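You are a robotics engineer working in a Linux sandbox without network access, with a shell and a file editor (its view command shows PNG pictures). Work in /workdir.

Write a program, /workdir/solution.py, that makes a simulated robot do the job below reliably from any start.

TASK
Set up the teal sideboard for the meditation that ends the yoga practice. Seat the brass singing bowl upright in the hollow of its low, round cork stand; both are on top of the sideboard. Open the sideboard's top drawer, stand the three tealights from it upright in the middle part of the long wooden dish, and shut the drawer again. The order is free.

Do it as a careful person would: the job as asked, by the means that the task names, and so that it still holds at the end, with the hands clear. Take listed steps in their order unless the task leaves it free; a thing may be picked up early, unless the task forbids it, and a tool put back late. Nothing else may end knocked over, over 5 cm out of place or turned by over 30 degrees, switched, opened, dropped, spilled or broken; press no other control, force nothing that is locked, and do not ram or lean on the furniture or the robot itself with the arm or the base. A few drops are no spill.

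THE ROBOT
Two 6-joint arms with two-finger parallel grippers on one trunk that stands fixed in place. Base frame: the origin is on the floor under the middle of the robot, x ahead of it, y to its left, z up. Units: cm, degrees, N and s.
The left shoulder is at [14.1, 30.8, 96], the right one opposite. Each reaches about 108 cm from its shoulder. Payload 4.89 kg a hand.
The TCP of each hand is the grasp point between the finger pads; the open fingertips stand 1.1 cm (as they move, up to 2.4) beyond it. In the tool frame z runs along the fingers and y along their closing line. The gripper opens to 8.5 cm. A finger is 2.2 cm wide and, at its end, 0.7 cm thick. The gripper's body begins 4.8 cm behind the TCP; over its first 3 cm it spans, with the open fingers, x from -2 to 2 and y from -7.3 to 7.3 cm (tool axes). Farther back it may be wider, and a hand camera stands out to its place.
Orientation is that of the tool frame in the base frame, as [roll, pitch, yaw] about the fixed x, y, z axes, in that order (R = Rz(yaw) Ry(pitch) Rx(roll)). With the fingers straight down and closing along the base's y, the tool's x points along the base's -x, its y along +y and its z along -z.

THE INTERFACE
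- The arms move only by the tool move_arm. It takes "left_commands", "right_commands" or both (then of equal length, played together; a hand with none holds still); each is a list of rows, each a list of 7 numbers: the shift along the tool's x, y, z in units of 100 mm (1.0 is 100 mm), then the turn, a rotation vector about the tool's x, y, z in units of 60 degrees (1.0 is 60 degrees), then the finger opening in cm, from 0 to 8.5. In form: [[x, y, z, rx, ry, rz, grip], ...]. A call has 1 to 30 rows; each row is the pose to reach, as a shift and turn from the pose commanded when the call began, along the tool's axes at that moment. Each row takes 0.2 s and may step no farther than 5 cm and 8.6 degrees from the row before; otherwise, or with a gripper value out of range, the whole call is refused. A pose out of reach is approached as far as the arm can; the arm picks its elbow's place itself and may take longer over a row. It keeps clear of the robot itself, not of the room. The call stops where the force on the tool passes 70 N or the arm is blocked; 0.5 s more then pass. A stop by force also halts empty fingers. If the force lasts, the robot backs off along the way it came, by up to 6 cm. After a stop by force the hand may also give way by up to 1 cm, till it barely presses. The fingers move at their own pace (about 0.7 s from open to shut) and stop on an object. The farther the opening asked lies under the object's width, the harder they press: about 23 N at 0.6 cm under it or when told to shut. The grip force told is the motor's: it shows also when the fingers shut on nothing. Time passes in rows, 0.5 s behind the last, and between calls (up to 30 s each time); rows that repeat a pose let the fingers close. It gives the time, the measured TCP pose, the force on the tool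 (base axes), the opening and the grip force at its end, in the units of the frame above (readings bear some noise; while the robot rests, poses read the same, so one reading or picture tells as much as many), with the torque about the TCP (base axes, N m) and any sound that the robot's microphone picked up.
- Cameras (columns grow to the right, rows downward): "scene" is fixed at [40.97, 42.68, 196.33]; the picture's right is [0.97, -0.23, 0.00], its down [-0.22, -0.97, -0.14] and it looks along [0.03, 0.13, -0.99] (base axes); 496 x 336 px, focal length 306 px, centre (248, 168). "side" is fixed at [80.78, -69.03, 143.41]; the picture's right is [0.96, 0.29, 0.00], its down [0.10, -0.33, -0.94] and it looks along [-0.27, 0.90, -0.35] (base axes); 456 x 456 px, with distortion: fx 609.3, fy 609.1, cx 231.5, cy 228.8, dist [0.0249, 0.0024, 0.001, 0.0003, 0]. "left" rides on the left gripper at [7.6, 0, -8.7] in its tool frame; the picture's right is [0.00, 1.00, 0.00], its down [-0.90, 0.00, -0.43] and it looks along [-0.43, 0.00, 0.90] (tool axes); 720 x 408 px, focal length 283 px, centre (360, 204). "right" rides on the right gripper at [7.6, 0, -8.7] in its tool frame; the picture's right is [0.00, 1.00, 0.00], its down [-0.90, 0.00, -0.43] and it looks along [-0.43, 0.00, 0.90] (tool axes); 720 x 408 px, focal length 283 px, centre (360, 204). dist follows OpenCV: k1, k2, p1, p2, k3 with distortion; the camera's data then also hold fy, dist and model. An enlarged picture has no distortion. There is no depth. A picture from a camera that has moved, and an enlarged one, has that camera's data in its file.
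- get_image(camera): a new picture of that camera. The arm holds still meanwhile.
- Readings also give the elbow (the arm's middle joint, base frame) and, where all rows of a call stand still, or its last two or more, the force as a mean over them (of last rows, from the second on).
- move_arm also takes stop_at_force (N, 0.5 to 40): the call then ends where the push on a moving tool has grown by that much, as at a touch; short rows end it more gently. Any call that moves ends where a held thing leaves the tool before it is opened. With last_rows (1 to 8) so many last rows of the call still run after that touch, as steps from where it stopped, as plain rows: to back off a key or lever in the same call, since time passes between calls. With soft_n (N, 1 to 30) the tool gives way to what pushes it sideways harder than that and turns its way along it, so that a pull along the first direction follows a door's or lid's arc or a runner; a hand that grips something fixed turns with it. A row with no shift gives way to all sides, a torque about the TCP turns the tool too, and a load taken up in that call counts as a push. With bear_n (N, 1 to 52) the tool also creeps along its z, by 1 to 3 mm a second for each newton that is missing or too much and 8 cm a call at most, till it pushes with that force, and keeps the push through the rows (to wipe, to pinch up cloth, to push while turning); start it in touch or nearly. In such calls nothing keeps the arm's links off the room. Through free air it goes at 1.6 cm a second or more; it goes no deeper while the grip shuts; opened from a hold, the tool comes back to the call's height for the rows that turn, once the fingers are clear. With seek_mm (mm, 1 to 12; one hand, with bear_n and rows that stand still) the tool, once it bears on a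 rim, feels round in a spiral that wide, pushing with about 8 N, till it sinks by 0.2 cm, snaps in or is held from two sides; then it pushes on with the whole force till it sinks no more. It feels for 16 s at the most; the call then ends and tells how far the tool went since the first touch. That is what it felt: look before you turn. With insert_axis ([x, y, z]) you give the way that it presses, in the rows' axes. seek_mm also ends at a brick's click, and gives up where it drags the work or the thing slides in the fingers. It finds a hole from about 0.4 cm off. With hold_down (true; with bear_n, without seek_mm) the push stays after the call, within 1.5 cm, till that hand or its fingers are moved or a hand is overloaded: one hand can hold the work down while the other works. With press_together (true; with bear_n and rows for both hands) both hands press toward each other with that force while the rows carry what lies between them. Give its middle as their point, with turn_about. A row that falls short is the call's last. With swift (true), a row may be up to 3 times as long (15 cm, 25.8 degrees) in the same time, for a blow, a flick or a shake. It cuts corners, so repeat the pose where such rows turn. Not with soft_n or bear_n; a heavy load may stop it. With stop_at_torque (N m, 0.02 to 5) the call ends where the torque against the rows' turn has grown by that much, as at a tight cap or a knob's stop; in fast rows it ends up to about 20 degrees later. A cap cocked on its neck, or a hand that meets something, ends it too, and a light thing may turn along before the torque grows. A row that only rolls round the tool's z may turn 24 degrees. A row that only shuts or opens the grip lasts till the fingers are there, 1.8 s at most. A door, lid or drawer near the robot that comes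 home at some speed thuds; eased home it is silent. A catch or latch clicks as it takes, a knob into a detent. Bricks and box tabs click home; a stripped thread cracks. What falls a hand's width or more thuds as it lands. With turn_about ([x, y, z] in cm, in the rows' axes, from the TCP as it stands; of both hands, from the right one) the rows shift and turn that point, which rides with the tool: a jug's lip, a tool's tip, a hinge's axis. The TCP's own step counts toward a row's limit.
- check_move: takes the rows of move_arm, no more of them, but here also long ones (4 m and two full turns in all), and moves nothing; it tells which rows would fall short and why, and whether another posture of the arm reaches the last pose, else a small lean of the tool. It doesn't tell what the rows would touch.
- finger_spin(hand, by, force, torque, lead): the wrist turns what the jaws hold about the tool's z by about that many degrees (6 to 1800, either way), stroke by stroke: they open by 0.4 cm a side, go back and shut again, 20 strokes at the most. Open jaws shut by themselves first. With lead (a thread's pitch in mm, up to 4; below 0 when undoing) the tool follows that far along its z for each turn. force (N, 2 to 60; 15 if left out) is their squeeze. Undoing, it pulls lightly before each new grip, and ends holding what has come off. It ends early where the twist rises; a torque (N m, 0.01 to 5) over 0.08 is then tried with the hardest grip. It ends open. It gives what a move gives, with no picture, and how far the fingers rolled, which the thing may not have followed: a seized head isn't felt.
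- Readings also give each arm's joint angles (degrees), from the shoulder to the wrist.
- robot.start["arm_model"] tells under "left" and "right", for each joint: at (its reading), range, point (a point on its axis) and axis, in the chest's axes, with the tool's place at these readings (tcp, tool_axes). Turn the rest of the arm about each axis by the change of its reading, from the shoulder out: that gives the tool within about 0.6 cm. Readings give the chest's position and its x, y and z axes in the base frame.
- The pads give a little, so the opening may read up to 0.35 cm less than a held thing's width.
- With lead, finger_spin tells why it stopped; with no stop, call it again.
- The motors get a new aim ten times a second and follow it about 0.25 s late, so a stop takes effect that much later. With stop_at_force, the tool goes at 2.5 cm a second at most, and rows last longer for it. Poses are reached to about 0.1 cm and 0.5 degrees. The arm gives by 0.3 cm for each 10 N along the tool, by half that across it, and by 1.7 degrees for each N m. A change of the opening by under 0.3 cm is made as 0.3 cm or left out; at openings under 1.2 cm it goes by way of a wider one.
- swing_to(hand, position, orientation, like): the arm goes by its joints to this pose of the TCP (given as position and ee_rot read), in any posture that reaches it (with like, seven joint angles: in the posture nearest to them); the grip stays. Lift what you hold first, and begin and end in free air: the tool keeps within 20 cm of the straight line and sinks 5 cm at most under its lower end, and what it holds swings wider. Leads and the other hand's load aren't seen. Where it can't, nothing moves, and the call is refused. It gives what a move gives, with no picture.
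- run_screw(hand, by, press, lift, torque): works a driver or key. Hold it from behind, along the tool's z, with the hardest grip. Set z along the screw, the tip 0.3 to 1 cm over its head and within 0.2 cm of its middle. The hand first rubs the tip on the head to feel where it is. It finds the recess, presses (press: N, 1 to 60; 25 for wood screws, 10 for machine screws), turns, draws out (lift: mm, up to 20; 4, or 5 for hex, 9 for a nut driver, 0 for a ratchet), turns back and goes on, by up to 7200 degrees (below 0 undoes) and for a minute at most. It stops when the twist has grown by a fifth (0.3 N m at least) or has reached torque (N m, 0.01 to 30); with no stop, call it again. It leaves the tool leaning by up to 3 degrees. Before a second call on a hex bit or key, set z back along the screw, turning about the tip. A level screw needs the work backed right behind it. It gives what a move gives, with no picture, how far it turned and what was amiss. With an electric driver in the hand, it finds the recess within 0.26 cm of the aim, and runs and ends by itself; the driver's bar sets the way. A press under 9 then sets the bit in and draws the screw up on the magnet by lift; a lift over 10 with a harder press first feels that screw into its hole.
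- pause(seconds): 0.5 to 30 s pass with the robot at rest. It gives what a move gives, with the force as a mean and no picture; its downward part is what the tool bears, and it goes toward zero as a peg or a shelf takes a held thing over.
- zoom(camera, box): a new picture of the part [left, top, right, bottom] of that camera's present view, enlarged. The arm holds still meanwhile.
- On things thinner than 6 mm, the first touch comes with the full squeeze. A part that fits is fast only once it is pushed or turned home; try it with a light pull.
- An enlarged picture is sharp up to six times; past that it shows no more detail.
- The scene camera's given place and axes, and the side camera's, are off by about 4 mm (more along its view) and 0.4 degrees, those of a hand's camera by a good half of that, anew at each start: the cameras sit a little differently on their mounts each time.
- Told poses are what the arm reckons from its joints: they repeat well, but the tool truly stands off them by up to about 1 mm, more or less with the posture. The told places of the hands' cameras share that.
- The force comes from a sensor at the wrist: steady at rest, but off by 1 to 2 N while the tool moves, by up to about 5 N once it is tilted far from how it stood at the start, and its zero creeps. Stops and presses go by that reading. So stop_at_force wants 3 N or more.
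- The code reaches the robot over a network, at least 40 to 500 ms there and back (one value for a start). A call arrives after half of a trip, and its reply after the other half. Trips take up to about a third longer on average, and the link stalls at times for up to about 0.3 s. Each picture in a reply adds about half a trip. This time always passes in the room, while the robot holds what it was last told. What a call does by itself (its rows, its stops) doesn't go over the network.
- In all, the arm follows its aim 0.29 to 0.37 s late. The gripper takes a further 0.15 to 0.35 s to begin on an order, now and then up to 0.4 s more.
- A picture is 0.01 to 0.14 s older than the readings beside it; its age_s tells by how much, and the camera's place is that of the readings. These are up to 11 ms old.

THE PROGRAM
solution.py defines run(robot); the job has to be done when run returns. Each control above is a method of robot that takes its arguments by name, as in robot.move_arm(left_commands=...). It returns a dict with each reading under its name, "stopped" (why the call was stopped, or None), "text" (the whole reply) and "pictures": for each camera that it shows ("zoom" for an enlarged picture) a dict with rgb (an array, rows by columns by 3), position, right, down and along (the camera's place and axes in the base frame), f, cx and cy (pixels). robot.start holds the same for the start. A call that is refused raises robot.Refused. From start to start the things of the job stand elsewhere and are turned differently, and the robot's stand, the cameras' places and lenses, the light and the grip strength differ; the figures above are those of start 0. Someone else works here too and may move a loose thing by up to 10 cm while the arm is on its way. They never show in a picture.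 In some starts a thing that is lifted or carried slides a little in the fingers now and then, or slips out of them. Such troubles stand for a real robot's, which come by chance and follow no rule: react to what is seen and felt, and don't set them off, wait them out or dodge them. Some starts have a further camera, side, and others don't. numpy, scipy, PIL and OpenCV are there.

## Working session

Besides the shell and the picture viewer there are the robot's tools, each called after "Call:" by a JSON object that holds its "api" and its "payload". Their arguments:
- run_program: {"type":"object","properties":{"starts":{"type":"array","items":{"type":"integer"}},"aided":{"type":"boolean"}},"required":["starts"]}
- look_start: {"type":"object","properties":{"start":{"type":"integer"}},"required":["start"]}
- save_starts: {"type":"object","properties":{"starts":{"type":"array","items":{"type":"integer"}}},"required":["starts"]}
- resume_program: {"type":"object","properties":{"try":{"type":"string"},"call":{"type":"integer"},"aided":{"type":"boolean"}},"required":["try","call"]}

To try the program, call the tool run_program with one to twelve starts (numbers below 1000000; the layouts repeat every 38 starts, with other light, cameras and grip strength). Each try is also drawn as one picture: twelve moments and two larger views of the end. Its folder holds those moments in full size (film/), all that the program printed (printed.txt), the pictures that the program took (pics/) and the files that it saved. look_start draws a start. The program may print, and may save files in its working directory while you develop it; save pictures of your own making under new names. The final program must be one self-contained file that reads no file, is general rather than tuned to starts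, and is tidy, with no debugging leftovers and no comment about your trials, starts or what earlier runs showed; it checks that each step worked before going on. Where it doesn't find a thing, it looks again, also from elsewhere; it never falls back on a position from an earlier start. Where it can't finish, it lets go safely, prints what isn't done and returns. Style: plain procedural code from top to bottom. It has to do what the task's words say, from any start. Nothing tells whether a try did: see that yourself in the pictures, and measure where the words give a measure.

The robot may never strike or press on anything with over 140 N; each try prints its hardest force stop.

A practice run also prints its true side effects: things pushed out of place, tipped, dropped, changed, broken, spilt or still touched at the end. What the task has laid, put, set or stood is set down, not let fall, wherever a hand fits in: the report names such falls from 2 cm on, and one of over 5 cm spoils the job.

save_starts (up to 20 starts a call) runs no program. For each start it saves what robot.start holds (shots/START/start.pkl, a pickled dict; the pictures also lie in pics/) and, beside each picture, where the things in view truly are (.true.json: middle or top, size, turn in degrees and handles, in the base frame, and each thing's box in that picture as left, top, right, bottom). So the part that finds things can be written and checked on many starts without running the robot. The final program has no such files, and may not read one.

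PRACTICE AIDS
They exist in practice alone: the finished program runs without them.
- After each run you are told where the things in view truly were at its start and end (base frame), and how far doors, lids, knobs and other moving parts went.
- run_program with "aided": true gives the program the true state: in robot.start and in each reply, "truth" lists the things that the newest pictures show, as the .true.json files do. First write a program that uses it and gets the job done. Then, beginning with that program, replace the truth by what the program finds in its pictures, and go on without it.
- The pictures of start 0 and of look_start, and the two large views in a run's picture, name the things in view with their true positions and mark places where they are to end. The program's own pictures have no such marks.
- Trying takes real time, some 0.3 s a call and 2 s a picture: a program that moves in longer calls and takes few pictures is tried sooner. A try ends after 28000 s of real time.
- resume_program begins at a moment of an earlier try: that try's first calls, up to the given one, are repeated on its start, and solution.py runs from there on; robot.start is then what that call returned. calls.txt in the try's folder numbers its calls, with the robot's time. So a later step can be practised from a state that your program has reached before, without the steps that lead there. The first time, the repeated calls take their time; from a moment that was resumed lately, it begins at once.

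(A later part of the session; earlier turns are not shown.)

```bash
cd /workdir; cat src/a_head.py src/b_geom.py
```

```text
"""Sets up the teal sideboard for meditation.

The top drawer is opened, its three tealights are stood in the wooden dish, the drawer is shut, and
the singing bowl is seated in its cork stand.

Lengths are in cm and angles in degrees. A pose is [x, y, z, heading, tilt, roll]: the heading runs
from the hand's camera to its fingers, and a tilt above zero points the fingers toward the heading.
"""
from itertools import product

import cv2
import numpy as np
from scipy.optimize import least_squares
from scipy.spatial.transform import Rotation

HANDS = ("left", "right")
UP = np.array([0.0, 0.0, 1.0])

# The furniture. Depths count from the shut drawer's knob into the sideboard.
TOP_Z = 90.5
FRAME_DEPTH = 36.3
KNOB_Z, KNOB_RADIUS = 80.0, 1.85
DRAWER_TRAVEL, DRAWER_FLOOR_Z, DRAWER_HALF_WIDTH = 24.0, 74.4, 13.0

# The things of the job.
LIGHT_RADIUS, LIGHT_HEIGHT = 1.9, 1.65
DISH_FLOOR_Z, DISH_RIM_Z, DISH_MIDDLE = 91.3, 95.55, 6.0
STAND_RADIUS, SEAT_Z, STAND_RIM_Z = 6.0, 91.45, 92.5
BOWL_RADIUS, BOWL_WALL_RADIUS, BOWL_HEIGHT, BOWL_WEIGHT = 7.75, 7.3, 8.2, 6.5

# The hand's camera and the pale strip on the side of a wide open finger, in the tool frame.
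CAMERA = np.array([7.6, 0.0, -8.7])
STRIP_Y, STRIP_Z = (4.38, 4.95), (-2.6, 0.92)

# The way of working.
KNOB_OPENING = 6.0
LIGHT_OPENING, LIGHT_SQUEEZE, LIGHT_HELD = 5.0, 2.9, 3.3
QUARTER_TURN = (-50, 40)
BOWL_OPENING, BOWL_HELD, BOWL_FIRM, BOWL_LIFT = 3.5, 0.12, 0.5, 6.5
CARRY_Z, CROSSING_Z, OVERVIEW_Z = 100.0, 104.0, 130.0
OVERVIEW_SIDES = (20, 35, 5)
UPRIGHT = 6.0
FREE_DEPTH, STAND_LEEWAY = FRAME_DEPTH - BOWL_RADIUS - 0.85, 4.4


class Setback(Exception):
    """A step did not work."""


# ---------------------------------------------------------------- geometry

def toward(angle):
    return np.array([np.cos(np.radians(angle)), np.sin(np.radians(angle)), 0.0])


def bearing(vector):
    return np.degrees(np.arctan2(vector[1], vector[0]))


def wrapped(angle):
    return (angle + 180.0) % 360.0 - 180.0


def gap(a, b):
    """The level distance between two points."""
    return float(np.hypot(a[0] - b[0], a[1] - b[1]))


def at_height(point, z):
    return np.array([point[0], point[1], z, *point[3:]])


def pose_at(position, heading, tilt=0.0):
    return np.array([*position, heading, tilt, 0.0])


def shifted(pose, shift):
    return np.concatenate([pose[:3] + shift, pose[3:]])


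def tool_axes(pose):
    return Rotation.from_euler("ZYX", [pose[3], -pose[4], pose[5]], degrees=True).as_matrix() * [-1, 1, -1]


def backed(pose, way):
    return shifted(pose, -way * tool_axes(pose)[:, 2])


def pose_from(position, axes):
    heading, pitch, roll = Rotation.from_matrix(axes * [-1, 1, -1]).as_euler("ZYX", degrees=True)
    return np.array([*position, heading, -pitch, roll])


def turned(pose, turn, pivot):
    """The pose after a turn (a rotation vector) about a pivot."""
    matrix = Rotation.from_rotvec(turn, degrees=True).as_matrix()
    return pose_from(pivot + matrix @ (pose[:3] - pivot), matrix @ tool_axes(pose))


def spot(job, depth, side, z):
    """A point given by its depth behind the shut drawer's knob and its way to the left of it."""
    return at_height(job["knob"] + depth * toward(job["yaw"]) + side * toward(job["yaw"] + 90), z)


def depth_of(job, point):
    return (np.asarray(point)[..., :3] - job["knob"]) @ toward(job["yaw"])


def side_of(job, point):
    return (np.asarray(point)[..., :3] - job["knob"]) @ toward(job["yaw"] + 90)


# ---------------------------------------------------------------- reach and clearance

def arm_measures(start, hand):
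    """The lengths that decide what an arm reaches, from the robot's own model."""
    model = start["arm_model"][hand]
    base, shoulder, _, elbow, inner, middle, outer = np.array(model["point"])
    across = np.array(model["axis"][1])
    roll_axis = np.array(model["axis"][6])
    wrist = outer + ((middle - outer) @ roll_axis) * roll_axis
    links = [np.linalg.norm(np.cross(b - a, across)) for a, b in ((shoulder, elbow), (elbow, inner), (inner, wrist))]
    return {"base": base + start["chest position"], "offset": (wrist - base) @ across, "span": links[0] + links[1],
            "wrist": links[2], "tool": np.linalg.norm(np.array(model["tcp"]) - wrist)}


def posture(job, hand, pose):
    """How much reach the arm has to spare at a pose, the bearing of the arm and the roll of its wrist."""
    arm, axes = job["arms"][hand], tool_axes(pose)
    wrist = pose[:3] - arm["tool"] * axes[:, 2] - arm["base"]
    plane = bearing(wrist) - np.degrees(np.arcsin(np.clip(arm["offset"] / np.hypot(*wrist[:2]), -1, 1)))
    across = toward(plane + 90)
    link = np.cross(axes[:, 2], across)
    link /= np.linalg.norm(link)
    spare = arm["span"] - np.linalg.norm(wrist - arm["offset"] * across - arm["wrist"] * link)
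    twist = np.degrees(np.arctan2(np.cross(link, axes[:, 0]) @ axes[:, 2], -link @ axes[:, 0]))
    return spare, plane, twist


def reachable(job, hand, pose, margin=0.4):
    spare, _, twist = posture(job, hand, pose)
    return spare >= margin and abs(twist) <= 167


def lean_for(job, hand, pose, spare=0.4):
    """The turn back toward the shoulder (a rotation vector) that brings a pose within reach."""
    axis = toward(bearing(pose[:3] - job["arms"][hand]["base"]) - 90)
    for lean in np.arange(0.0, 30.0, 1.0):
        if posture(job, hand, turned(pose, lean * axis, pose[:3]))[0] >= spare:
            break
    return lean * axis


def leaned(job, hand, pose):
    return turned(pose, lean_for(job, hand, pose), pose[:3])


def unwound(job, hand, pose):
    """The same pose, with its heading counted the way the wrist turns to it."""
    _, plane, twist = posture(job, hand, pose)
    return pose + [0, 0, 0, 360 * round((plane + twist - pose[3]) / 360), 0, 0]


def passable(job, hand, poses):
    """Whether the arm reaches all of these poses without unwinding its wrist between them."""
    return all(reachable(job, hand, pose, 0.8) for pose in poses) and np.ptp([unwound(job, hand, pose)[3] for pose in poses]) < 90


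def fingertip(opening):
    """How far the fingertips stand beyond the TCP; they swing out as they close."""
    return np.sqrt(5.75 ** 2 - (opening / 2 - 0.57) ** 2) - 3.32


def hand_boxes(opening):
    """The gripper as boxes (x from, x to, y from, y to, z from, z to) in the tool frame."""
    half, tip = opening / 2, fingertip(opening)
    finger = [(-1.1, 1.1, half, half + 0.75, tip - 3.8, tip),
              (-1.1, 1.1, half, half + 1.25, tip - 4.2, tip - 0.7),
              (-1.4, 1.4, half, half + 3.2, tip - 5.8, tip - 4.2),
              (-1.9, 1.9, min(half, 0.5), half + 1.4, -8.0, tip - 4.2),
              (-0.8, 0.8, half + 1.8, (half + 10.1) / 2, -5.6, tip - 5.0),
              (-0.8, 0.8, 3.0, 6.9, -8.6, -5.6)]
    other = [(x0, x1, -y1, -y0, z0, z1) for x0, x1, y0, y1, z0, z1 in finger]
    return finger + other + [(-1.9, 1.9, -4.2, 4.2, -9.5, -4.6)]


def hand_points(opening):
    """Points all over the gripper, its cable box, its camera and the wrist, in the tool frame."""
    boxes = hand_boxes(opening) + [(-5.6, -3.4, -1.7, 1.7, -12.2, -7.8), (6.3, 9.9, -2.3, 2.3, -11.6, -7.8)]
    points = []
    for box in boxes:
        grids = [np.linspace(low, high, 2 + int((high - low) / 1.3)) for low, high in zip(box[::2], box[1::2])]
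        points += list(product(*grids))
    points += [(3.9 if z > -19 else 6.0) * toward(a) + z * UP for a in range(0, 360, 30) for z in np.arange(-9.3, -25, -1.7)]
    return np.array(points)


def block(centre, angle, half_length, half_width, radius, top):
    """An upright obstacle whose ground plan is a rectangle grown by a radius."""
    return centre[0], centre[1], angle, half_length, half_width, radius, top


def distances(points, blocks):
    """How far each point is from the nearest block; below zero inside one."""
    nearest = np.full(points.shape[:-1], np.inf)
    for x, y, angle, half_length, half_width, radius, top in blocks:
        flat = points[..., :2] - (x, y)
        along = np.abs(flat @ toward(angle)[:2]) - half_length
        across = np.abs(flat @ toward(angle + 90)[:2]) - half_width
        aside = np.hypot(np.maximum(along, 0), np.maximum(across, 0)) + np.minimum(np.maximum(along, across), 0) - radius
        above = points[..., 2] - top
        nearest = np.minimum(nearest, np.where((aside > 0) & (above > 0), np.hypot(aside, above), np.maximum(aside, above)))
    return nearest


def clearance(pose, points, blocks):
    return float(distances(pose[:3] + points @ tool_axes(pose).T, blocks).min())


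def arm_clearance(job, hand, pose, points, blocks):
    """The clearance of the hand and of the wrist's housings behind it."""
    arm, along = job["arms"][hand], tool_axes(pose)[:, 2]
    link = np.cross(along, toward(posture(job, hand, pose)[1] + 90))
    housings = pose[:3] - arm["tool"] * along + np.outer((2, -4, -arm["wrist"]), link / np.linalg.norm(link))
    return min(clearance(pose, points, blocks), distances(housings, blocks).min() - 5.5)


def furniture_blocks(job):
    """The sideboard, the mirror and the drawer. Floors lie 1 cm low, as fingertips work close over them."""
    yaw, front = job["yaw"], -job["opened"]
    blocks = [block(spot(job, 20.2, 0, 0), yaw, 20, 70, 0, TOP_Z - 1),
              block(spot(job, 0.5, 0, 0), yaw, 0.3, 70, 0, TOP_Z),
              block(spot(job, FRAME_DEPTH + 20, 0, 0), yaw, 20, 70, 0, 200),
              block(spot(job, front + 3.15, 0, 0), yaw, 0.8, 14.2, 0, 86.0),
              block(spot(job, front + 4.0, 0, 0), yaw, 0.6, 14.0, 0, 83.9),
              block(spot(job, front + 17, 0, 0), yaw, 13, 14.0, 0, DRAWER_FLOOR_Z - 1)]
    return blocks + [block(spot(job, front + 17, side * (DRAWER_HALF_WIDTH + 0.5), 0), yaw, 13, 0.5, 0, 83.9) for side in (-1, 1)]


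def dish_block(dish):
    return block(dish, dish[3], 13.6, 0, 4.6, DISH_RIM_Z)


def dish_blocks(dish):
    """The dish's long walls, their inner slopes and its two ends."""
    along, across = toward(dish[3]), toward(dish[3] + 90)
    blocks = []
    for side in (-1, 1):
        blocks += [block(dish[:3] + side * 4.0 * across, dish[3], 13, 0, 0.55, DISH_RIM_Z),
                   block(dish[:3] + side * 3.4 * across, dish[3], 13, 0, 0.7, DISH_FLOOR_Z + 0.8),
                   block(dish[:3] + side * 14.6 * along, dish[3], 0, 0, 3.7, DISH_RIM_Z)]
    return blocks


def bowl_blocks(job):
    return [block(job["bowl"], 0, 0, 0, BOWL_RADIUS, job["bowl"][2] + 0.2)]


def room_blocks(job, lights=()):
    """All that the hand has to keep clear of, with the given tealights."""
    blocks = furniture_blocks(job) + dish_blocks(job["dish"]) + bowl_blocks(job)
    blocks += [block(job["stand"], 0, 0, 0, STAND_RADIUS, STAND_RIM_Z - 1)]
    return blocks + [block(light, 0, 0, 0, LIGHT_RADIUS, light[2]) for light in lights]
```

```bash
cd /workdir; cat src/c1_see.py src/c2_find.py
```

```text
# ---------------------------------------------------------------- pictures

def project(view, points):
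    rays = points - view["position"]
    depth = np.maximum(rays @ view["along"], 0.5)
    return np.stack([view["cx"] + view["f"] * (rays @ view["right"]) / depth - 0.5,
                     view["cy"] + view["f"] * (rays @ view["down"]) / depth - 0.5], axis=-1)


def pixels_of(view, point, length):
    """How many pixels a length at a point covers."""
    return length * float(view["f"]) / max((point[:3] - view["position"]) @ view["along"], 1.0)


def sample(image, pixels):
    pixels = pixels.astype(np.float32)
    return cv2.remap(image, pixels[..., 0], pixels[..., 1], cv2.INTER_LINEAR)


def view_of(picture):
    """A picture with its camera, its warmth (red against blue) and its brightness, both as logarithms."""
    view = {key: np.array(picture[key], dtype=float) for key in ("position", "right", "down", "along", "f", "cx", "cy")}
    red, green, blue = np.moveaxis(cv2.GaussianBlur(picture["rgb"].astype(np.float32), (0, 0), 0.7) + 6, -1, 0)
    return {**view, "warmth": np.log(red / blue), "brightness": np.log(red + green + blue), "free": np.ones_like(red)}


def from_tool(view, pose):
    """A hand camera's view in the frame of its own tool."""
    axes = tool_axes(pose)
    return {**view, "position": (view["position"] - pose[:3]) @ axes, **{key: view[key] @ axes for key in ("right", "down", "along")}}


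def blanked(view, patches):
    """The view without the convex patches that some sets of pixels span."""
    hidden = np.zeros(view["free"].shape, np.uint8)
    for pixels in patches:
        cv2.fillConvexPoly(hidden, cv2.convexHull(pixels.astype(np.int32)), 1)
    return {**view, "free": view["free"] * (1 - cv2.dilate(hidden, np.ones((5, 5), np.uint8)))}


def without_gripper(view, pose, opening):
    own = from_tool(view, pose)
    return blanked(view, [project(own, np.array(list(product(box[0:2], box[2:4], box[4:6])))) for box in hand_boxes(opening)])


def rings(*levels, power=2.0):
    """A convex shape made of level rings (height, half length, half width); a higher power makes them boxier."""
    angles = np.linspace(0, 2 * np.pi, 90, endpoint=False)
    unit = [np.sign(wave) * np.abs(wave) ** (2 / power) for wave in (np.cos(angles), np.sin(angles))]
    return np.concatenate([np.column_stack([a * unit[0], b * unit[1], np.full(90, z)]) for z, a, b in levels])


def rotation_of(state):
    return Rotation.from_rotvec([state[4], state[5], 0], degrees=True) * Rotation.from_euler("z", state[3], degrees=True)


def placed(points, state):
    """A shape's points at a state [x, y, z, angle, tip about x, tip about y]."""
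    return rotation_of(state).apply(points) + state[:3]


def outline(view, shapes, state):
    """Points of the shapes that lie on their outlines in a view, and the outward directions there."""
    points, outward = [], []
    for shape in shapes:
        pixels = project(view, placed(shape, state))
        hull = cv2.convexHull(pixels.astype(np.float32), returnPoints=False)[:, 0]
        hull = np.append(hull, hull[0])
        steps = np.diff(pixels[hull], axis=0)
        way = np.concatenate([[0], np.cumsum(np.linalg.norm(steps, axis=1))])
        marks = (np.arange(100) + 0.5) / 100 * way[-1]
        points.append(np.column_stack([np.interp(marks, way, column) for column in shape[hull].T]))
        across = steps[np.searchsorted(way, marks) - 1] @ [[0, -1], [1, 0]]
        outward.append(across / np.linalg.norm(across, axis=1, keepdims=True))
    return np.concatenate(points), np.concatenate(outward)


def fit_outline(view, image, shapes, guess, spread, reach, contrast, slack=0.24):
    """Lays the shapes' outlines on the edges where an image falls off outward by some contrast.

    The spread tells how far each part of the state may stray from the guess, the reach how many pixels
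    far the first edges are sought, the slack how true the shapes are. Gives the state, the share of the
    outline in view, and the share of that which lies on an edge.
    """
    guess, spread = np.array(guess, dtype=float), np.array(spread, dtype=float)
    change, close = np.zeros(6), np.clip(pixels_of(view, placed(shapes[0], guess).mean(axis=0), slack), 1.3, 3.0)
    for width in (reach, reach * 0.6, reach * 0.35, 3.0, 2.0, 1.5 * close):
        state = guess + change * spread
        points, outward = outline(view, shapes, state)
        pixels = project(view, placed(points, state))
        steps = np.arange(-np.ceil(width) - 1.5, np.ceil(width) + 1.6, 0.25)
        lines = pixels[:, None] + steps[:, None] * outward[:, None]
        values, free = sample(image, lines), sample(view["free"], lines) > 0.99
        falls = (values[:, :-12] - values[:, 12:]) * free[:, :-12] * free[:, 12:]
        best = np.argmax(falls * np.exp(-0.5 * (steps[6:-6] / max(width, 2.0)) ** 2), axis=1)
        shown = free[:, len(steps) // 2]
        edges = shown & (falls[np.arange(len(best)), best] > contrast) & (best > 0) & (best < falls.shape[1] - 1)
        if edges.sum() < 12:
            return state, shown.mean(), 0.0
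        targets = pixels + steps[6:-6][best, None] * outward

        def misses(change):
            off = ((project(view, placed(points[edges], guess + change * spread)) - targets[edges]) * outward[edges]).sum(axis=1)
            scale = max(width / 4, 0.6)
            return np.concatenate([np.sign(off) * np.sqrt(np.log1p((off / scale) ** 2)), change])

        change = least_squares(misses, change, method="lm", max_nfev=100).x
    return guess + change * spread, shown.mean(), (np.abs(steps[6:-6][best[edges]]) < close).sum() / shown.sum()


def mount_error(view, pose):
    """Judges a hand's camera by the pale strips on the wide open fingers.

    Gives how far it sits off its told place (tool frame), the warmth at which it shows grey, and how well the strips fit.
    """
    own = from_tool(view, pose)
    strips = [np.array(list(product([1.1], side * np.array(STRIP_Y), STRIP_Z))) for side in (-1, 1)]
    middle = np.array([[1.1, side * np.mean(STRIP_Y), z] for side in (-1, 1) for z in np.linspace(-1.8, -0.4, 6)])
    aside = np.sign(middle[:, 1:2]) * [0, 0.45, 0]
    shifts = np.array(list(product(np.arange(-0.7, 0.71, 0.07), np.arange(-0.6, 0.61, 0.06), [0])))
    inside, *beside = [sample(own["brightness"], project(own, shifts[:, None] + points)) for points in (middle, middle - aside, middle + aside)]
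    shift = shifts[np.argmax(np.minimum(inside - np.maximum(*beside), 0.4).mean(axis=1))]
    lengthwise = np.arange(-1.4, -3.8, -0.02)
    profile = sample(own["brightness"], project(own, middle[::6, None] * [1, 1, 0] + shift + lengthwise[:, None] * UP)).mean(axis=0)
    shift[2] = lengthwise[np.argmax(profile < profile[:15].mean() - 0.4 * (profile[:15].mean() - np.percentile(profile, 25)))] - STRIP_Z[0]
    state, _, share = fit_outline(own, own["brightness"], strips, [*shift, 0, 0, 0], [0.3, 0.3, 0.1, 0, 0, 0], 4, 0.05, 0.0)
    return -state[:3], float(sample(own["warmth"], project(own, middle[None] + state[:3])).mean()), share


def flatten(view, origin, axes, halves, cell):
    """A grid of points on a plane, and the pixels at which a view shows them."""
    first, second = np.meshgrid(*[np.arange(-half, half + cell, cell) for half in halves])
    grid = origin + first[..., None] * axes[0] + second[..., None] * axes[1]
    return grid, project(view, grid)


def mean_under(values, free, kernel):
    """The mean of the values in view under a kernel at each place, and how much of the kernel is in view."""
    kernel = kernel.astype(np.float32) / kernel.sum()
    total, shown = [cv2.filter2D(layer, -1, kernel, borderType=cv2.BORDER_CONSTANT) for layer in (values * free, free)]
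    return total / np.maximum(shown, 0.05), shown


def likely_places(view, image, ring, origin, axes, halves, angles, band, count):
    """The places and angles on a plane at which an image is highest inside a ring as against just outside."""
    cell, size = band / 3, np.abs(ring[:, :2]).max() + band
    grid, pixels = flatten(view, origin, axes, np.add(halves, size), cell)
    values, free = sample(image, pixels), sample(view["free"], pixels)
    margin, scores = int(size / cell), []
    for angle in angles:
        body = np.zeros((2 * margin + 3, 2 * margin + 3), np.uint8)
        cv2.fillConvexPoly(body, np.round((placed(ring, [0, 0, 0, angle, 0, 0])[:, :2] / cell + margin + 1) * 16).astype(np.int32), 1, shift=4)
        brush = cv2.getStructuringElement(cv2.MORPH_ELLIPSE, (7, 7))
        inside, shown = mean_under(values, free, body - cv2.erode(body, brush))
        outside, _ = mean_under(values, free, cv2.dilate(body, brush) - body)
        scores.append(((inside - outside) * np.clip(2.5 * shown - 0.5, 0, 1))[margin:-margin, margin:-margin])
    grid, score, best = grid[margin:-margin, margin:-margin], np.max(scores, axis=0), np.argmax(scores, axis=0)
    places = []
    while len(places) < count and score.max() > 0.04:
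        peak = np.unravel_index(np.argmax(score), score.shape)
        places.append(np.array([*grid[peak], angles[best[peak]] + bearing(axes[0]), 0, 0]))
        score[np.linalg.norm(grid - grid[peak], axis=-1) < 3] = 0
    return places


def best_fits(view, image, shape, places, spread, reach, contrast=0.12):
    """The places at which a shape's outline really shows, refined, the best first."""
    fits = [fit_outline(view, image, [shape], place, spread, np.clip(pixels_of(view, place, reach), 4, 25), contrast) for place in places]
    return [(state, share) for state, shown, share in sorted(fits, key=lambda fit: -fit[2]) if shown > 0.25 and share > 0.55]


def level_axes(job):
    return toward(job["yaw"]), toward(job["yaw"] + 90)


def tint(view):
    """Wood, cork and the knob are warmer than the teal paint. Weighted by the light, warmth keeps its edges where shadows fall."""
    light = np.exp(view["brightness"])
    return np.clip(2 * np.tanh(view["warmth"] / 2) * light / cv2.GaussianBlur(light, (0, 0), 8), -1.5, 1.5)


def brassy(view):
    """Brass is warm even where it mirrors the dark."""
    return np.clip(view["warmth"], -0.8, 1.0)


def plain(view):
    """The tops of the tealights are greyer and brighter than the wood round them."""
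    return 0.4 * view["brightness"] - np.minimum(np.abs(view["warmth"]), 0.8)


def shape_of(name):
    """The outline rings of a thing, counted down from the middle of its top."""
    if name == "dish":
        return rings((0, 18.15, 4.63), (-1.5, 17.35, 4.45), (-3.05, 15.6, 4.03), power=2.5)
    if name == "stand":
        return rings((-0.5, 6.12, 6.12), (0, 5.4, 5.4), (-2, 5.8, 5.8))
    return rings((0, 7.62, 7.62), (-1.6, 7.66, 7.66), (-3.2, 7.66, 7.66), (-4.7, 6.95, 6.95), (-5.9, 5.6, 5.6))


def find_on_top(view, job, name):
    """The state of the dish, the stand or the bowl, sought where it was and then all over the top; None if it does not show."""
    z, spread = {"dish": (DISH_RIM_Z, [1, 1, 0, 3, 0, 0]), "stand": (STAND_RIM_Z, [1, 1, 0, 0, 0, 0]),
                 "bowl": (TOP_Z + BOWL_HEIGHT, [1, 1, 0.5, 0, 3, 3])}[name]
    if name == "stand":
        view = blanked(view, [project(view, placed(shape_of(other), job[other])) for other in ("dish", "bowl") if other in job])
    image, shape, contrast = brassy(view) if name == "bowl" else tint(view), shape_of(name), 0.08 if name == "dish" else 0.12
    fits = best_fits(view, image, shape, [job[name]], spread, 1.0, contrast) if name in job else []
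    if not fits or fits[0][1] < 0.75:
        angles = np.arange(-90, 90, 4.0) if name == "dish" else [-job["yaw"]]
        sunk = 3.0 if name == "bowl" else 0.0
        places = likely_places(view, image, shape[:90] * (1 + sunk / 20), spot(job, 19, 10, z - sunk), level_axes(job), (16, 55), angles, 1.0, 4)
        fits += best_fits(view, image, shape, [at_height(place, z) for place in places], spread, 1.0 + sunk / 2, contrast)
    if not fits:
        return None
    state = max(fits, key=lambda fit: fit[1])[0]
    if name in job:
        state[3] = job[name][3] + wrapped(2 * (state[3] - job[name][3])) / 2
    return state


def find_knob(view, job, near, halves):
    """The middle of the top drawer's knob, sought on the sideboard's front round a point; None if it does not show."""
    heights = np.linspace(-0.98, 0.98, 11)
    shape = rings(*[(KNOB_RADIUS * up, KNOB_RADIUS * wide, wide) for up, wide in zip(heights, np.sqrt(1 - heights ** 2))])
    places = likely_places(view, tint(view), rings((0, KNOB_RADIUS, KNOB_RADIUS)), near, (toward(job["yaw"] + 90), UP), halves, [0.0], 0.5, 4)
    for place in places:
        place[:3] = view["position"] + (place[:3] - view["position"]) * (KNOB_Z - view["position"][2]) / (place[2] - view["position"][2])
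    fits = best_fits(view, tint(view), shape, places, [1, 1, 0, 0, 0, 0], 0.6)
    return fits[0][0][:3] if fits else None


def find_lights(view, middle, axes, halves, count=5, least=0.55):
    """The middles of the tealights' tops on a level plane round a point. They are the plain grey discs."""
    image, top = plain(view), rings((0, LIGHT_RADIUS, LIGHT_RADIUS))
    places = likely_places(view, image, top, middle, axes, halves, [0.0], 0.6, count)
    lights = []
    for state, share in best_fits(view, image, top, places, [1, 1, 0, 0, 0, 0], 0.6):
        pixels = project(view, placed(top * 0.6, state))[None]
        free = sample(view["free"], pixels) > 0.99
        grey = free.any() and abs(np.median(sample(view["warmth"], pixels)[free])) < 0.28
        if grey and share > least and all(gap(state, light) > 3 for light in lights):
            lights.append(state[:3])
    return lights


def find_rolled_light(view, floor, axes, halves):
    """The highest point and the axis of a tealight that stands on its rim round a point on a floor; None if none does."""
    image, band = plain(view), rings((0, LIGHT_HEIGHT / 2, LIGHT_RADIUS), power=6)
    shape = rings(*[(end * LIGHT_HEIGHT / 2, LIGHT_RADIUS, LIGHT_RADIUS) for end in (-1, 1)])[:, ::-1]
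    for place in likely_places(view, image, band, floor + 1.6 * LIGHT_RADIUS * UP, axes, halves, np.arange(0, 180, 15.0), 0.6, 3):
        state, shown, share = fit_outline(view, image, [shape], at_height(place, floor[2] + LIGHT_RADIUS), [1, 1, 0, 10, 0, 0], 7, 0.12)
        if shown * share > 0.77:
            return state[:3] + LIGHT_RADIUS * UP, toward(state[3])
    return None


def find_front(view):
    """Where the sideboard stands, by the lace runner along the front of its dark teal top: a first guess of the knob, and the yaw."""
    cell, length, width = 0.8, 108, 8.6
    grid, pixels = flatten(view, np.array([70.0, 0.0, TOP_Z]), np.eye(3), (75, 130), cell)
    free, warmth, brightness = [sample(view[key], pixels) for key in ("free", "warmth", "brightness")]
    warmth, brightness = warmth - np.median(warmth[free > 0.5]), brightness - np.median(brightness[free > 0.5])
    pattern = sample(np.sqrt(np.maximum(cv2.cornerMinEigenVal(np.exp(view["brightness"]), 5, 1), 0)), pixels)
    pattern = cv2.morphologyEx(np.clip(pattern / np.median(pattern[free > 0.5]) / 3 - 0.3, 0, 1), cv2.MORPH_OPEN, np.ones((5, 5)))
    lace = pattern * np.exp(-(warmth / 0.4) ** 2) * np.clip(2 * brightness + 1, 0, 1)
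    teal = np.clip(-warmth / 0.5, 0, 1) * np.clip(-2 * brightness, 0, 1)
    first, second = np.meshgrid(*[np.arange(-85, 86) * cell] * 2)
    within_reach = (np.abs(grid[..., 0] - 70) < 28) & (np.abs(grid[..., 1]) < 60)
    best = (0.0, np.array([55.0, 0.0, KNOB_Z]), 0.0)
    for yaw in np.arange(-60, 60.1, 1.0):
        depth, side = (first * toward(angle)[0] + second * toward(angle)[1] for angle in (yaw, yaw + 90))
        runner, behind = (np.abs(depth) < width / 2) & (np.abs(side) < length / 2), (np.abs(depth - 18) < 12) & (np.abs(side) < length / 2)
        around = (np.abs(depth) < width / 2 + 3) & (np.abs(side) < length / 2 + 10) & ~runner
        (inside, shown), (outside, _), (paint, _) = mean_under(lace, free, runner), mean_under(lace, free, around), mean_under(teal, free, behind)
        score = (inside - outside) * np.minimum(paint, 0.3) * np.sqrt(np.maximum(shown, 0)) * within_reach
        peak = np.unravel_index(np.argmax(score), score.shape)
        if score[peak] > best[0]:
            best = (score[peak], at_height(grid[peak] - 5.7 * toward(yaw) + 2.5 * toward(yaw + 90), KNOB_Z), yaw)
    return best


def find_opening(view, job):
    """How far the drawer stands open, by its teal front as seen from above; None if that does not show."""
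    front = np.array(list(product((2.35, 3.95), (-14.2, 14.2), (83.9, 86.0))))
    guesses = [np.array([*spot(job, -opened, 0, 0), job["yaw"], 0, 0]) for opened in np.arange(DRAWER_TRAVEL, 3, -1.0)]
    fits = [fit_outline(view, -view["warmth"], [front], guess, [0.7, 0.7, 0, 0, 0, 0], 10, 0.12) for guess in guesses]
    state, shown, share = max(fits, key=lambda fit: fit[1] * fit[2])
    return -depth_of(job, state) if shown * share > 0.55 else None
```

```bash
cd /workdir; cat src/d_motion.py src/d2_look.py; sed -n 283,306p src/e_task.py
```

```text
# ---------------------------------------------------------------- moving

def where(job, hand):
    axes = Rotation.from_euler("xyz", job["now"][hand + "_ee_rot"], degrees=True).as_matrix()
    return pose_from(job["now"][hand + "_position"], axes)


def row_to(start, pose, opening):
    axes = tool_axes(start)
    turn = Rotation.from_matrix(axes.T @ tool_axes(pose)).as_rotvec(degrees=True)
    return [float(value) for value in (*(axes.T @ (pose[:3] - start[:3]) / 10), *(turn / 60), opening)]


def send(robot, job, hand, rows, **options):
    """Plays rows on one arm; False where the call was stopped."""
    job["now"] = robot.move_arm(**{hand + "_commands": rows}, **options)
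    job["opening"][hand] = rows[-1][6]
    return not job["now"]["stopped"]


def move(robot, job, hand, goal, opening=None, pace=4.0, **options):
    """Goes straight to a pose, easing in and out, at most a pace a row. False where a touch ended it."""
    opening = job["opening"][hand] if opening is None else opening
    start, goal = unwound(job, hand, where(job, hand)), unwound(job, hand, goal)
    way = goal - start
    length = max(np.linalg.norm(way[:3]) / pace, (np.abs(way[3]) + np.abs(way[4:]).sum() / 2) / 7, np.abs(way[4:]).sum() / 7)
    if length > 23:
        return all(move(robot, job, hand, pose, opening, pace, **options) for pose in (start + way / 2, goal))
    count = int(np.ceil(length)) + (1 if "stop_at_force" in options else 3)
    ramp = 1 if "stop_at_force" in options else 4
    speeds = np.minimum(np.minimum(np.arange(count, 0, -1), np.arange(1, count + 1)), ramp)
    rows = [row_to(start, start + share * way, opening) for share in np.cumsum(speeds) / speeds.sum()]
    if not send(robot, job, hand, rows, **options):
        if "stop_at_force" not in options:
            raise Setback(f"the {hand} arm was stopped: {job['now']['stopped']}")
        return False
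    if "soft_n" not in options and np.linalg.norm(where(job, hand)[:3] - goal[:3]) > 1.0 + np.linalg.norm(way[:3]) / 50:
        raise Setback(f"the {hand} arm does not reach")
    return True


def grip(robot, job, hand, opening):
    """Opens or shuts the fingers and gives the width at which they came to rest."""
    send(robot, job, hand, [[0.0] * 6 + [opening]] * 2)
    return job["now"][hand + "_width"]


def rise(robot, job, hand, height):
    pose = where(job, hand)
    if pose[2] < height - 0.5:
        move(robot, job, hand, leaned(job, hand, at_height(pose, height)), pace=2.5)


def travel(robot, job, hand, goal, opening=None, height=CROSSING_Z):
    """Rises, crosses and comes down to a pose. Wide turns are made in front of the sideboard."""
    rise(robot, job, hand, height)
    start, over = where(job, hand), leaned(job, hand, at_height(goal, max(goal[2], height)))
    turn = np.abs(unwound(job, hand, over) - unwound(job, hand, start))[3:].max()
    if turn > 40:
        if depth_of(job, start) > 0:
            move(robot, job, hand, shifted(start, -(depth_of(job, start) + 4) * toward(job["yaw"])))
        if depth_of(job, over) > 0:
            move(robot, job, hand, shifted(over, -(depth_of(job, over) + 4) * toward(job["yaw"])), opening)
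    move(robot, job, hand, over, opening)
    if goal[2] < height:
        move(robot, job, hand, goal, pace=2.5)


def rest_pose(job, hand):
    """Where an arm waits: high up on its own side, clear of the sideboard and of the other arm."""
    pose = pose_at([49.0, 67.0 if hand == "left" else -67.0, 125.0], 0)
    return shifted(pose, -max(depth_of(job, pose) + 10, 0) * toward(job["yaw"]))


def rest(robot, job, hand):
    pose, goal = where(job, hand), rest_pose(job, hand)
    if np.linalg.norm(pose[:3] - goal[:3]) > 3:
        rise(robot, job, hand, CROSSING_Z)
        if depth_of(job, pose) > 0:
            move(robot, job, hand, shifted(at_height(where(job, hand), max(pose[2], 112)), -(depth_of(job, pose) + 4) * toward(job["yaw"])))
        move(robot, job, hand, goal)


def other_hand(hand):
    return "left" if hand == "right" else "right"


def work_with(robot, job, hand):
    """Makes room for one hand by sending the other to rest."""
    rest(robot, job, other_hand(hand))
    job["hand"] = hand
    return hand


def nearest_hand(job, *points):
    return min(HANDS, key=lambda hand: sum(gap(job["arms"][hand]["base"], point) for point in points))


def set_down(robot, job, hand, lowest):
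    """Lowers what the hand holds until it touches; False where nothing was felt down to a height."""
    return not move(robot, job, hand, at_height(where(job, hand), lowest), pace=0.15, stop_at_force=3.5)


def holding(job, hand):
    return job["held"] is not None and job["now"][hand + "_width"] > (LIGHT_HELD if job["held"] == "light" else BOWL_HELD)


def release(robot, job, hand):
    """Opens the fingers no wider than they must, and takes the hand out from under the top and up."""
    opening = BOWL_OPENING if job["held"] == "bowl" else LIGHT_OPENING - 0.3
    if job["opening"][hand] < 3:
        grip(robot, job, hand, opening)
    job["held"], pose = None, where(job, hand)
    if pose[2] < TOP_Z and depth_of(job, pose) > -3:
        move(robot, job, hand, shifted(pose, -(depth_of(job, pose) + 4) * toward(job["yaw"])), pace=1.0)
    move(robot, job, hand, shifted(where(job, hand), 2 * UP), pace=1.0)
    rise(robot, job, hand, CROSSING_Z)


def touch_pose(point, heading, tilt, roll=0.0):
    """The pose that has the lowest edge of the shut fingertips at a point."""
    pose = np.array([*point, heading, tilt, roll])
    axes = tool_axes(pose)
    return shifted(pose, axes @ [*(np.sign(axes[2, :2].round(2)) * (1.1, 0.7)), -fingertip(0.0)])


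def drag(robot, job, hand, pose, shift):
    """Presses the shut fingertips lightly on a thing and draws it over its ground."""
    move(robot, job, hand, at_height(pose, where(job, hand)[2]), 0.0)
    move(robot, job, hand, shifted(pose, 1.0 * UP), pace=0.5, stop_at_force=4)
    if not set_down(robot, job, hand, pose[2] - 0.6) or where(job, hand)[2] > pose[2] + 0.7:
        raise Setback("the fingertips did not come down on the thing to be drawn")
    move(robot, job, hand, shifted(where(job, hand), -0.13 * UP))
    move(robot, job, hand, shifted(where(job, hand), shift), pace=0.4, stop_at_force=12)
    move(robot, job, hand, shifted(where(job, hand), 3 * UP), pace=1.0)


# ---------------------------------------------------------------- looking

def look(robot, job, hand):
    """What a hand's camera shows now, with its mount and its colour cast corrected and its own gripper blanked."""
    view, pose, width = view_of(robot.get_image(camera=hand)["pictures"][hand]), where(job, hand), job["now"][hand + "_width"]
    if job["mounts"][hand][2] < 0.7 and width > 8.3:
        job["mounts"][hand] = mount_error(view, pose)
    offset, grey, share = job["mounts"][hand]
    if share > 0.5:
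        view["position"] += tool_axes(pose) @ offset
        view["warmth"] -= grey
    return without_gripper(view, pose, width)


def shows_wick(robot, hand, view, light):
    """Whether an enlarged part of a view shows a wick in the middle of a tealight's top. The underside is smooth."""
    pixel = project(view, light)
    picture = robot.zoom(camera=hand, box=[int(edge) for edge in (*(pixel - 32), *(pixel + 32))])["pictures"]["zoom"]
    zoom = {**view_of(picture), "position": view["position"]}
    patch = sample(cv2.GaussianBlur(zoom["brightness"], (0, 0), 2), flatten(zoom, light, np.eye(3), (0.7, 0.7), 0.04)[1])
    return np.abs(patch - cv2.medianBlur(patch, 5)).max() > 0.08


def overview(robot, job, hand, side):
    """A look at the sideboard's top from high over its front edge."""
    travel(robot, job, hand, leaned(job, hand, pose_at(spot(job, 0, side, OVERVIEW_Z), job["yaw"], 18)), None if job["held"] else 8.5)
    return look(robot, job, hand)


def locate(robot, job, hand, name, view):
    """Notes where the dish, the stand or the bowl is and gives the view that showed it. Only overviews tell of a new place."""
    for side in (None, *OVERVIEW_SIDES):
        view = view if side is None else overview(robot, job, hand, side)
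        state = find_on_top(view, job, name)
        if state is not None and (side is not None or gap(state, job.get(name, state)) < 4):
            job[name] = state
            return view
    raise Setback(f"the {name} is not to be seen")


def confirm(robot, job, hand, name, tolerance):
    """Looks afresh at a thing that the hand is about to work on; it has to be near its known place."""
    known, view = job[name], look(robot, job, hand)
    if locate(robot, job, hand, name, view) is not view or gap(known, job[name]) > tolerance:
        raise Setback(f"the {name} is not where it was")


def survey(robot, job):
    """Finds the sideboard's front and the things on its top."""
    _, job["knob"], job["yaw"] = find_front(view_of(robot.get_image(camera="scene")["pictures"]["scene"]))
    hand = work_with(robot, job, nearest_hand(job, spot(job, 0, 25, 0)))
    for side in (OVERVIEW_SIDES[0], *OVERVIEW_SIDES):
        guess, view = job["knob"], overview(robot, job, hand, side)
        score, knob, yaw = find_front(view)
        if score > 0.06:
            job["knob"], job["yaw"] = knob, yaw
            if gap(guess, knob) < 8:
                for name in ("dish", "bowl", "stand"):
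                    locate(robot, job, hand, name, view)
                return
    raise Setback("the sideboard is not to be seen")
    job["held"] = None
    move(robot, job, hand, shifted(pose, 0.8 * UP))


def turn_light_over(robot, job, hand, tilt, offset):
    """Turns the held tealight over on the top, first onto its rim and then onto its base. Gives its place and a grasp of it."""
    light, heading = turning_place(job, hand)
    travel(robot, job, hand, shifted(holding_pose(light, heading, tilt, offset), 4 * UP), height=CARRY_Z)
    lay_light(robot, job, hand, holding_pose(light, heading, tilt, offset))
    flat, on_rim = (at_height(light, TOP_Z + height) for height in (LIGHT_HEIGHT / 2, LIGHT_RADIUS))
    for middles, aside in (((flat, on_rim), -0.63), ((on_rim, flat), 0.63)):
        offset = np.array([aside, 0, fingertip(2 * LIGHT_RADIUS) - 0.42])
        before, after = (holding_pose(middle, heading, lean, offset) for middle, lean in zip(middles, QUARTER_TURN))
        move(robot, job, hand, shifted(before, 0.8 * UP))
        move(robot, job, hand, before, pace=0.4, stop_at_force=4)
        pinch_light(robot, job, hand)
        for pose in (before, after):
            move(robot, job, hand, shifted(pose, 3 * UP))
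        lay_light(robot, job, hand, after)
    return light, light_pose(light, heading, tilt)


def lower_into_dish(robot, job, hand, tilt, offset):
    """Brings the held tealight down on the dish's floor; False where the dish had moved or something else was felt."""
```

```bash
cd /workdir; grep -n "## " runs/039_start131/trace.txt | head; awk '/## Setback: the tealight is not where it was/{print NR}' runs/039_start131/trace.txt | head -1 | while read n; do sed -n "$((n-50)),$((n+12))p" runs/039_start131/trace.txt | cut -c1-220; done; ls runs/039_start131/pics | head -80
```

```text
49:## FORCED DROP light 1 3 [58.2, -9.79, 99.98]
50:## Setback: dropped.
112:## Setback: the tealight is not where it was.
192:## FORCED DROP light 1 8 [58.7, -13.23, 100.01]
193:## Setback: dropped.
253:## Setback: no further tealight is to be seen.
275:## Setback: no further tealight is to be seen.
277:## Setback: the right arm does not reach.
299:## Setback: no further tealight is to be seen.
361:## Setback: no further tealight is to be seen.
44 t 106.8 r 4 [56.89, -9.99, 99.95, -0.2, -25.0, -0.1] uv (-11.98, -0.01) F [0.0, -0.6, 0.6] w 8.53 {} 
45 look look_into_drawer/loose_lights
   F lights [[56.59, -1.21, 76.05], [59.38, -10.77, 76.05], [55.45, -19.89, 76.05]] ERR [[-0.01, -0.11], [-0.02, -0.07], [-0.05, -0.09]] true [([56.6, -1.1, 75.3], 0), ([59.4, -10.7, 75.3], 180), ([55.5, -19.8, 75.3], 0)
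46 t 111.6 r 14 [59.33, -10.88, 100.0, 60.1, 5.0, 0.3] uv (-9.54, -0.9) F [0.4, -0.8, 0.3] w 5.05 {} 
47 t 114.1 r 9 [59.34, -10.85, 87.05, 60.1, 5.4, -0.1] uv (-9.53, -0.87) F [0.1, -0.3, 0.3] w 5.05 {} 
48 t 117.4 r 12 [59.31, -10.97, 80.49, 60.1, 4.9, -0.1] uv (-9.56, -0.99) F [0.2, 0.0, 0.7] w 5.05 {'stop_at_force': 5} 
49 look light_near/take_light
   F lights [[59.35, -10.72, 76.05]] ERR [[-0.05, -0.02]] true [([56.6, -1.1, 75.3], 0), ([59.4, -10.7, 75.3], 180), ([55.5, -19.8, 75.3], 0)]
50 t 118.7 r 2 [59.27, -10.78, 79.55, 59.5, 4.9, -0.1] uv (-9.6, -0.8) F [0.1, 0.2, 0.3] w 5.05 {'stop_at_force': 5} 
51 t 121.7 r 12 [59.31, -10.81, 76.95, 60.1, 4.9, -0.1] uv (-9.56, -0.83) F [0.4, 0.0, -0.1] w 5.05 {'stop_at_force': 4} 
52 look light_near/take_light
   F lights [[59.39, -10.74, 76.05]] ERR [[-0.01, -0.04]] true [([59.4, -10.7, 75.3], 180), ([55.5, -19.8, 75.3], 0)]
   WICK False 0.01 180
54 t 124.2 r 2 [59.32, -10.81, 76.96, 60.0, 4.9, 0.4] uv (-9.55, -0.83) F [0.8, -1.0, -0.1] w 3.81 {} 
55 t 127.5 r 13 [59.19, -10.82, 100.01, 60.0, 4.9, 0.4] uv (-9.68, -0.84) F [0.2, 0.3, -0.7] w 3.81 {} 
56 t 130.6 r 12 [60.91, -9.92, 100.0, -0.2, 5.3, 0.1] uv (-7.96, 0.07) F [0.3, -1.4, -0.5] w 3.81 {} 
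57 t 134.4 r 16 [64.87, -21.54, 100.01, -89.6, 5.0, -0.1] uv (-4.0, -11.55) F [0.1, 0.7, 0.5] w 3.81 {} 
58 t 136.1 r 5 [72.08, -21.5, 100.03, -90.1, 5.0, -0.1] uv (3.21, -11.51) F [0.0, -0.5, 0.0] w 3.81 {} 
59 t 137.8 r 5 [72.07, -21.48, 97.08, -90.1, 5.2, 0.4] uv (3.2, -11.49) F [-0.1, -0.2, -0.8] w 3.81 {} 
60 t 139.4 r 4 [72.06, -21.47, 94.58, -90.1, 5.0, -0.2] uv (3.19, -11.48) F [-0.5, -1.0, 0.4] w 3.81 {'stop_at_force': 5} 
61 t 142.8 r 16 [72.1, -21.47, 93.03, -90.1, 5.0, -0.1] uv (3.23, -11.48) F [0.9, -0.3, 1.3] w 3.81 {'stop_at_force': 3.5} stopped in row 14 (right hand): the force on the tool changed by as much as was asked; the comman
62 t 144.3 r 2 [72.1, -21.47, 93.03, -90.1, 5.0, -0.1] uv (3.23, -11.48) F [0.5, -0.2, 0.2] w 5.05 {} 
63 t 145.8 r 4 [71.95, -21.49, 93.85, -90.1, 5.0, -0.1] uv (3.08, -11.5) F [0.5, 0.1, -0.4] w 5.05 {} 
64 t 148.6 r 11 [72.08, -22.62, 93.79, -90.2, -50.1, -0.1] uv (3.21, -12.63) F [0.6, -1.0, 0.6] w 5.05 {} 
65 t 149.9 r 3 [72.1, -22.64, 93.03, -90.3, -50.1, -0.2] uv (3.23, -12.65) F [1.0, -0.7, 0.4] w 5.05 {'stop_at_force': 4} 
66 t 151.9 r 2 [72.1, -22.64, 93.04, -90.2, -50.1, -0.2] uv (3.23, -12.65) F [0.9, -0.9, 0.4] w 3.81 {} 
67 t 153.4 r 4 [72.06, -22.54, 95.99, -90.2, -50.1, -0.2] uv (3.19, -12.55) F [0.2, -1.3, -0.3] w 3.81 {} 
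68 t 157.2 r 16 [72.07, -19.91, 96.35, -90.0, 40.2, 0.3] uv (3.2, -9.92) F [0.1, -0.5, -0.1] w 3.81 {} 
69 t 158.5 r 3 [72.06, -19.93, 94.91, -90.5, 40.2, 0.2] uv (3.19, -9.94) F [-0.2, 0.2, 0.6] w 3.81 {'stop_at_force': 5} 
70 t 161.9 r 16 [72.05, -19.91, 93.41, -90.5, 40.2, 0.2] uv (3.18, -9.92) F [-0.1, 0.3, 0.6] w 3.81 {'stop_at_force': 3.5} stopped in row 14 (right hand): the force on the tool changed by as much as was asked; the comman
71 t 163.4 r 2 [72.05, -19.91, 93.42, -90.5, 40.2, 0.2] uv (3.18, -9.92) F [-0.6, 0.1, -0.6] w 5.05 {} 
72 t 164.9 r 4 [72.08, -19.9, 94.18, -89.6, 40.0, -0.3] uv (3.21, -9.91) F [-0.6, -0.2, -0.5] w 5.05 {} 
73 t 168.7 r 16 [72.09, -23.38, 93.91, -90.3, -50.2, -0.1] uv (3.22, -13.39) F [-0.3, -0.7, -0.3] w 5.05 {} 
74 t 170.2 r 4 [72.05, -23.46, 93.07, -89.7, -49.9, 0.6] uv (3.18, -13.47) F [0.9, -0.2, 0.1] w 5.05 {'stop_at_force': 4} 
75 t 172.2 r 2 [72.05, -23.46, 93.07, -89.7, -49.9, 0.6] uv (3.18, -13.47) F [0.9, 0.0, 0.1] w 3.81 {} 
76 t 173.7 r 4 [72.07, -23.36, 96.13, -89.8, -50.1, -0.2] uv (3.2, -13.37) F [0.9, -1.4, -0.7] w 3.81 {} 
77 t 177.6 r 16 [72.1, -20.88, 96.15, -90.2, 40.1, 0.0] uv (3.23, -10.89) F [-0.9, 0.3, 0.1] w 3.81 {} 
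78 t 178.8 r 3 [72.08, -20.91, 94.68, -90.2, 40.2, -0.1] uv (3.21, -10.92) F [-0.8, -0.1, -0.4] w 3.81 {'stop_at_force': 5} 
79 t 181.8 r 16 [72.11, -20.89, 93.37, -90.2, 40.2, -0.1] uv (3.24, -10.9) F [-0.6, -0.1, 1.4] w 3.81 {'stop_at_force': 3.5} stopped in row 12 (right hand): the force on the tool changed by as much as was asked; the comm
80 t 183.2 r 2 [72.0, -20.84, 93.37, -90.2, 40.2, -0.1] uv (3.13, -10.85) F [-1.4, -0.3, 0.2] w 5.05 {} 
81 t 184.7 r 4 [72.12, -20.9, 93.92, -89.9, 39.7, 0.2] uv (3.25, -10.91) F [-1.1, 0.0, 0.1] w 5.05 {} 
82 t 186.5 r 6 [72.12, -20.89, 99.98, -89.9, 39.7, 0.2] uv (3.25, -10.9) F [-0.7, -0.6, 0.1] w 5.05 {} 
83 t 188.8 r 8 [72.0, -21.5, 103.13, -90.0, 5.0, -0.1] uv (3.13, -11.51) F [0.2, -0.7, -0.1] w 5.05 {} 
84 t 192.1 r 12 [72.11, -21.38, 96.63, -90.0, 5.0, 0.0] uv (3.24, -11.39) F [0.4, -0.1, -0.2] w 5.05 {'stop_at_force': 5} 
85 look light_near/take_light
   F lights [[72.1, -21.58, 92.15]] ERR [[0.0, -0.08]] true [([72.1, -21.5, 91.4], 0), ([55.5, -19.8, 75.3], 0)]
86 t 193.3 r 2 [72.13, -21.53, 95.58, -90.0, 5.0, 0.0] uv (3.26, -11.54) F [0.2, -0.5, -0.1] w 5.05 {'stop_at_force': 5} 
87 t 196.2 r 11 [72.13, -21.48, 93.15, -90.0, 5.0, 0.0] uv (3.26, -11.49) F [0.2, -0.2, 0.0] w 5.05 {'stop_at_force': 4} 
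88 look light_near/take_light
   F lights [] ERR [] true [([72.1, -21.5, 91.4], 0), ([55.5, -19.8, 75.3], 0)]
## Setback: the tealight is not where it was.
89 t 198.0 r 5 [72.15, -21.45, 95.13, -90.0, 5.0, 0.0] uv (3.28, -11.46) F [-0.3, 0.0, 0.1] w 5.05 {} 
90 t 200.1 r 7 [72.07, -21.44, 103.96, -90.0, 5.0, 0.0] uv (3.2, -11.45) F [0.0, -0.5, 0.0] w 5.05 {} 
91 t 201.7 r 5 [64.89, -21.35, 104.03, -90.0, 5.0, 0.1] uv (-3.98, -11.36) F [-0.7, 0.0, 0.3] w 5.05 {} 
92 t 205.8 r 17 [65.02, 0.43, 129.99, -0.2, 17.9, -0.2] uv (-3.86, 10.42) F [-0.3, -0.4, 0.4] w 8.53 {} 
93 t 207.3 r 4 [68.86, 0.35, 129.94, -0.3, 18.1, 0.3] uv (-0.02, 10.34) F [0.1, -0.4, -0.1] w 8.53 {} 
94 look overview/stand_lights
   F dish [83.12, 0.43, 95.55, -90.11, 0.0, 0.0] ERR [0.07, -0.08, -0.11]
   F lights [] ERR [] true [([72.1, -21.5, 91.4], 0)]
95 t 210.7 r 12 [56.92, -10.08, 100.07, 0.1, -25.2, -0.2] uv (-11.95, -0.1) F [0.0, -0.5, 0.8] w 8.53 {} 
96 look look_into_drawer/tip_rolled_light
   F rolled [] [([56.6, -1.1, 75.3], 0), ([72.1, -21.5, 91.4], 0), ([55.5, -19.8, 75.3], 0)]
97 t 213.0 r 4 [56.85, -9.94, 99.98, -0.1, -25.0, 0.2] uv (-12.02, 0.04) F [0.2, -0.5, 0.5] w 8.53 {} 
000_left.json
000_left.png
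000_right.json
000_right.png
000_scene.json
000_scene.png
000_side.json
000_side.png
001_scene.json
001_scene.png
005_left.json
005_left.png
008_left.json
008_left.png
012_left.json
012_left.png
024_left.json
024_left.png
030_right.json
030_right.png
033_right.json
033_right.png
038_right.json
038_right.png
042_right.json
042_right.png
043_zoom.json
043_zoom.png
055_right.json
055_right.png
058_right.json
058_right.png
061_right.json
061_right.png
066_right.json
066_right.png
070_right.json
070_right.png
071_zoom.json
071_zoom.png
110_right.json
110_right.png
113_right.json
113_right.png
120_right.json
120_right.png
123_right.json
123_right.png
125_right.json
125_right.png
130_right.json
130_right.png
133_right.json
133_right.png
134_zoom.json
134_zoom.png
141_right.json
141_right.png
144_right.json
144_right.png
150_right.json
150_right.png
155_right.json
155_right.png
157_right.json
157_right.png
170_right.json
170_right.png
172_right.json
172_right.png
177_right.json
177_right.png
180_right.json
180_right.png
181_zoom.json
181_zoom.png
192_right.json
192_right.png
195_right.json
195_right.png
```

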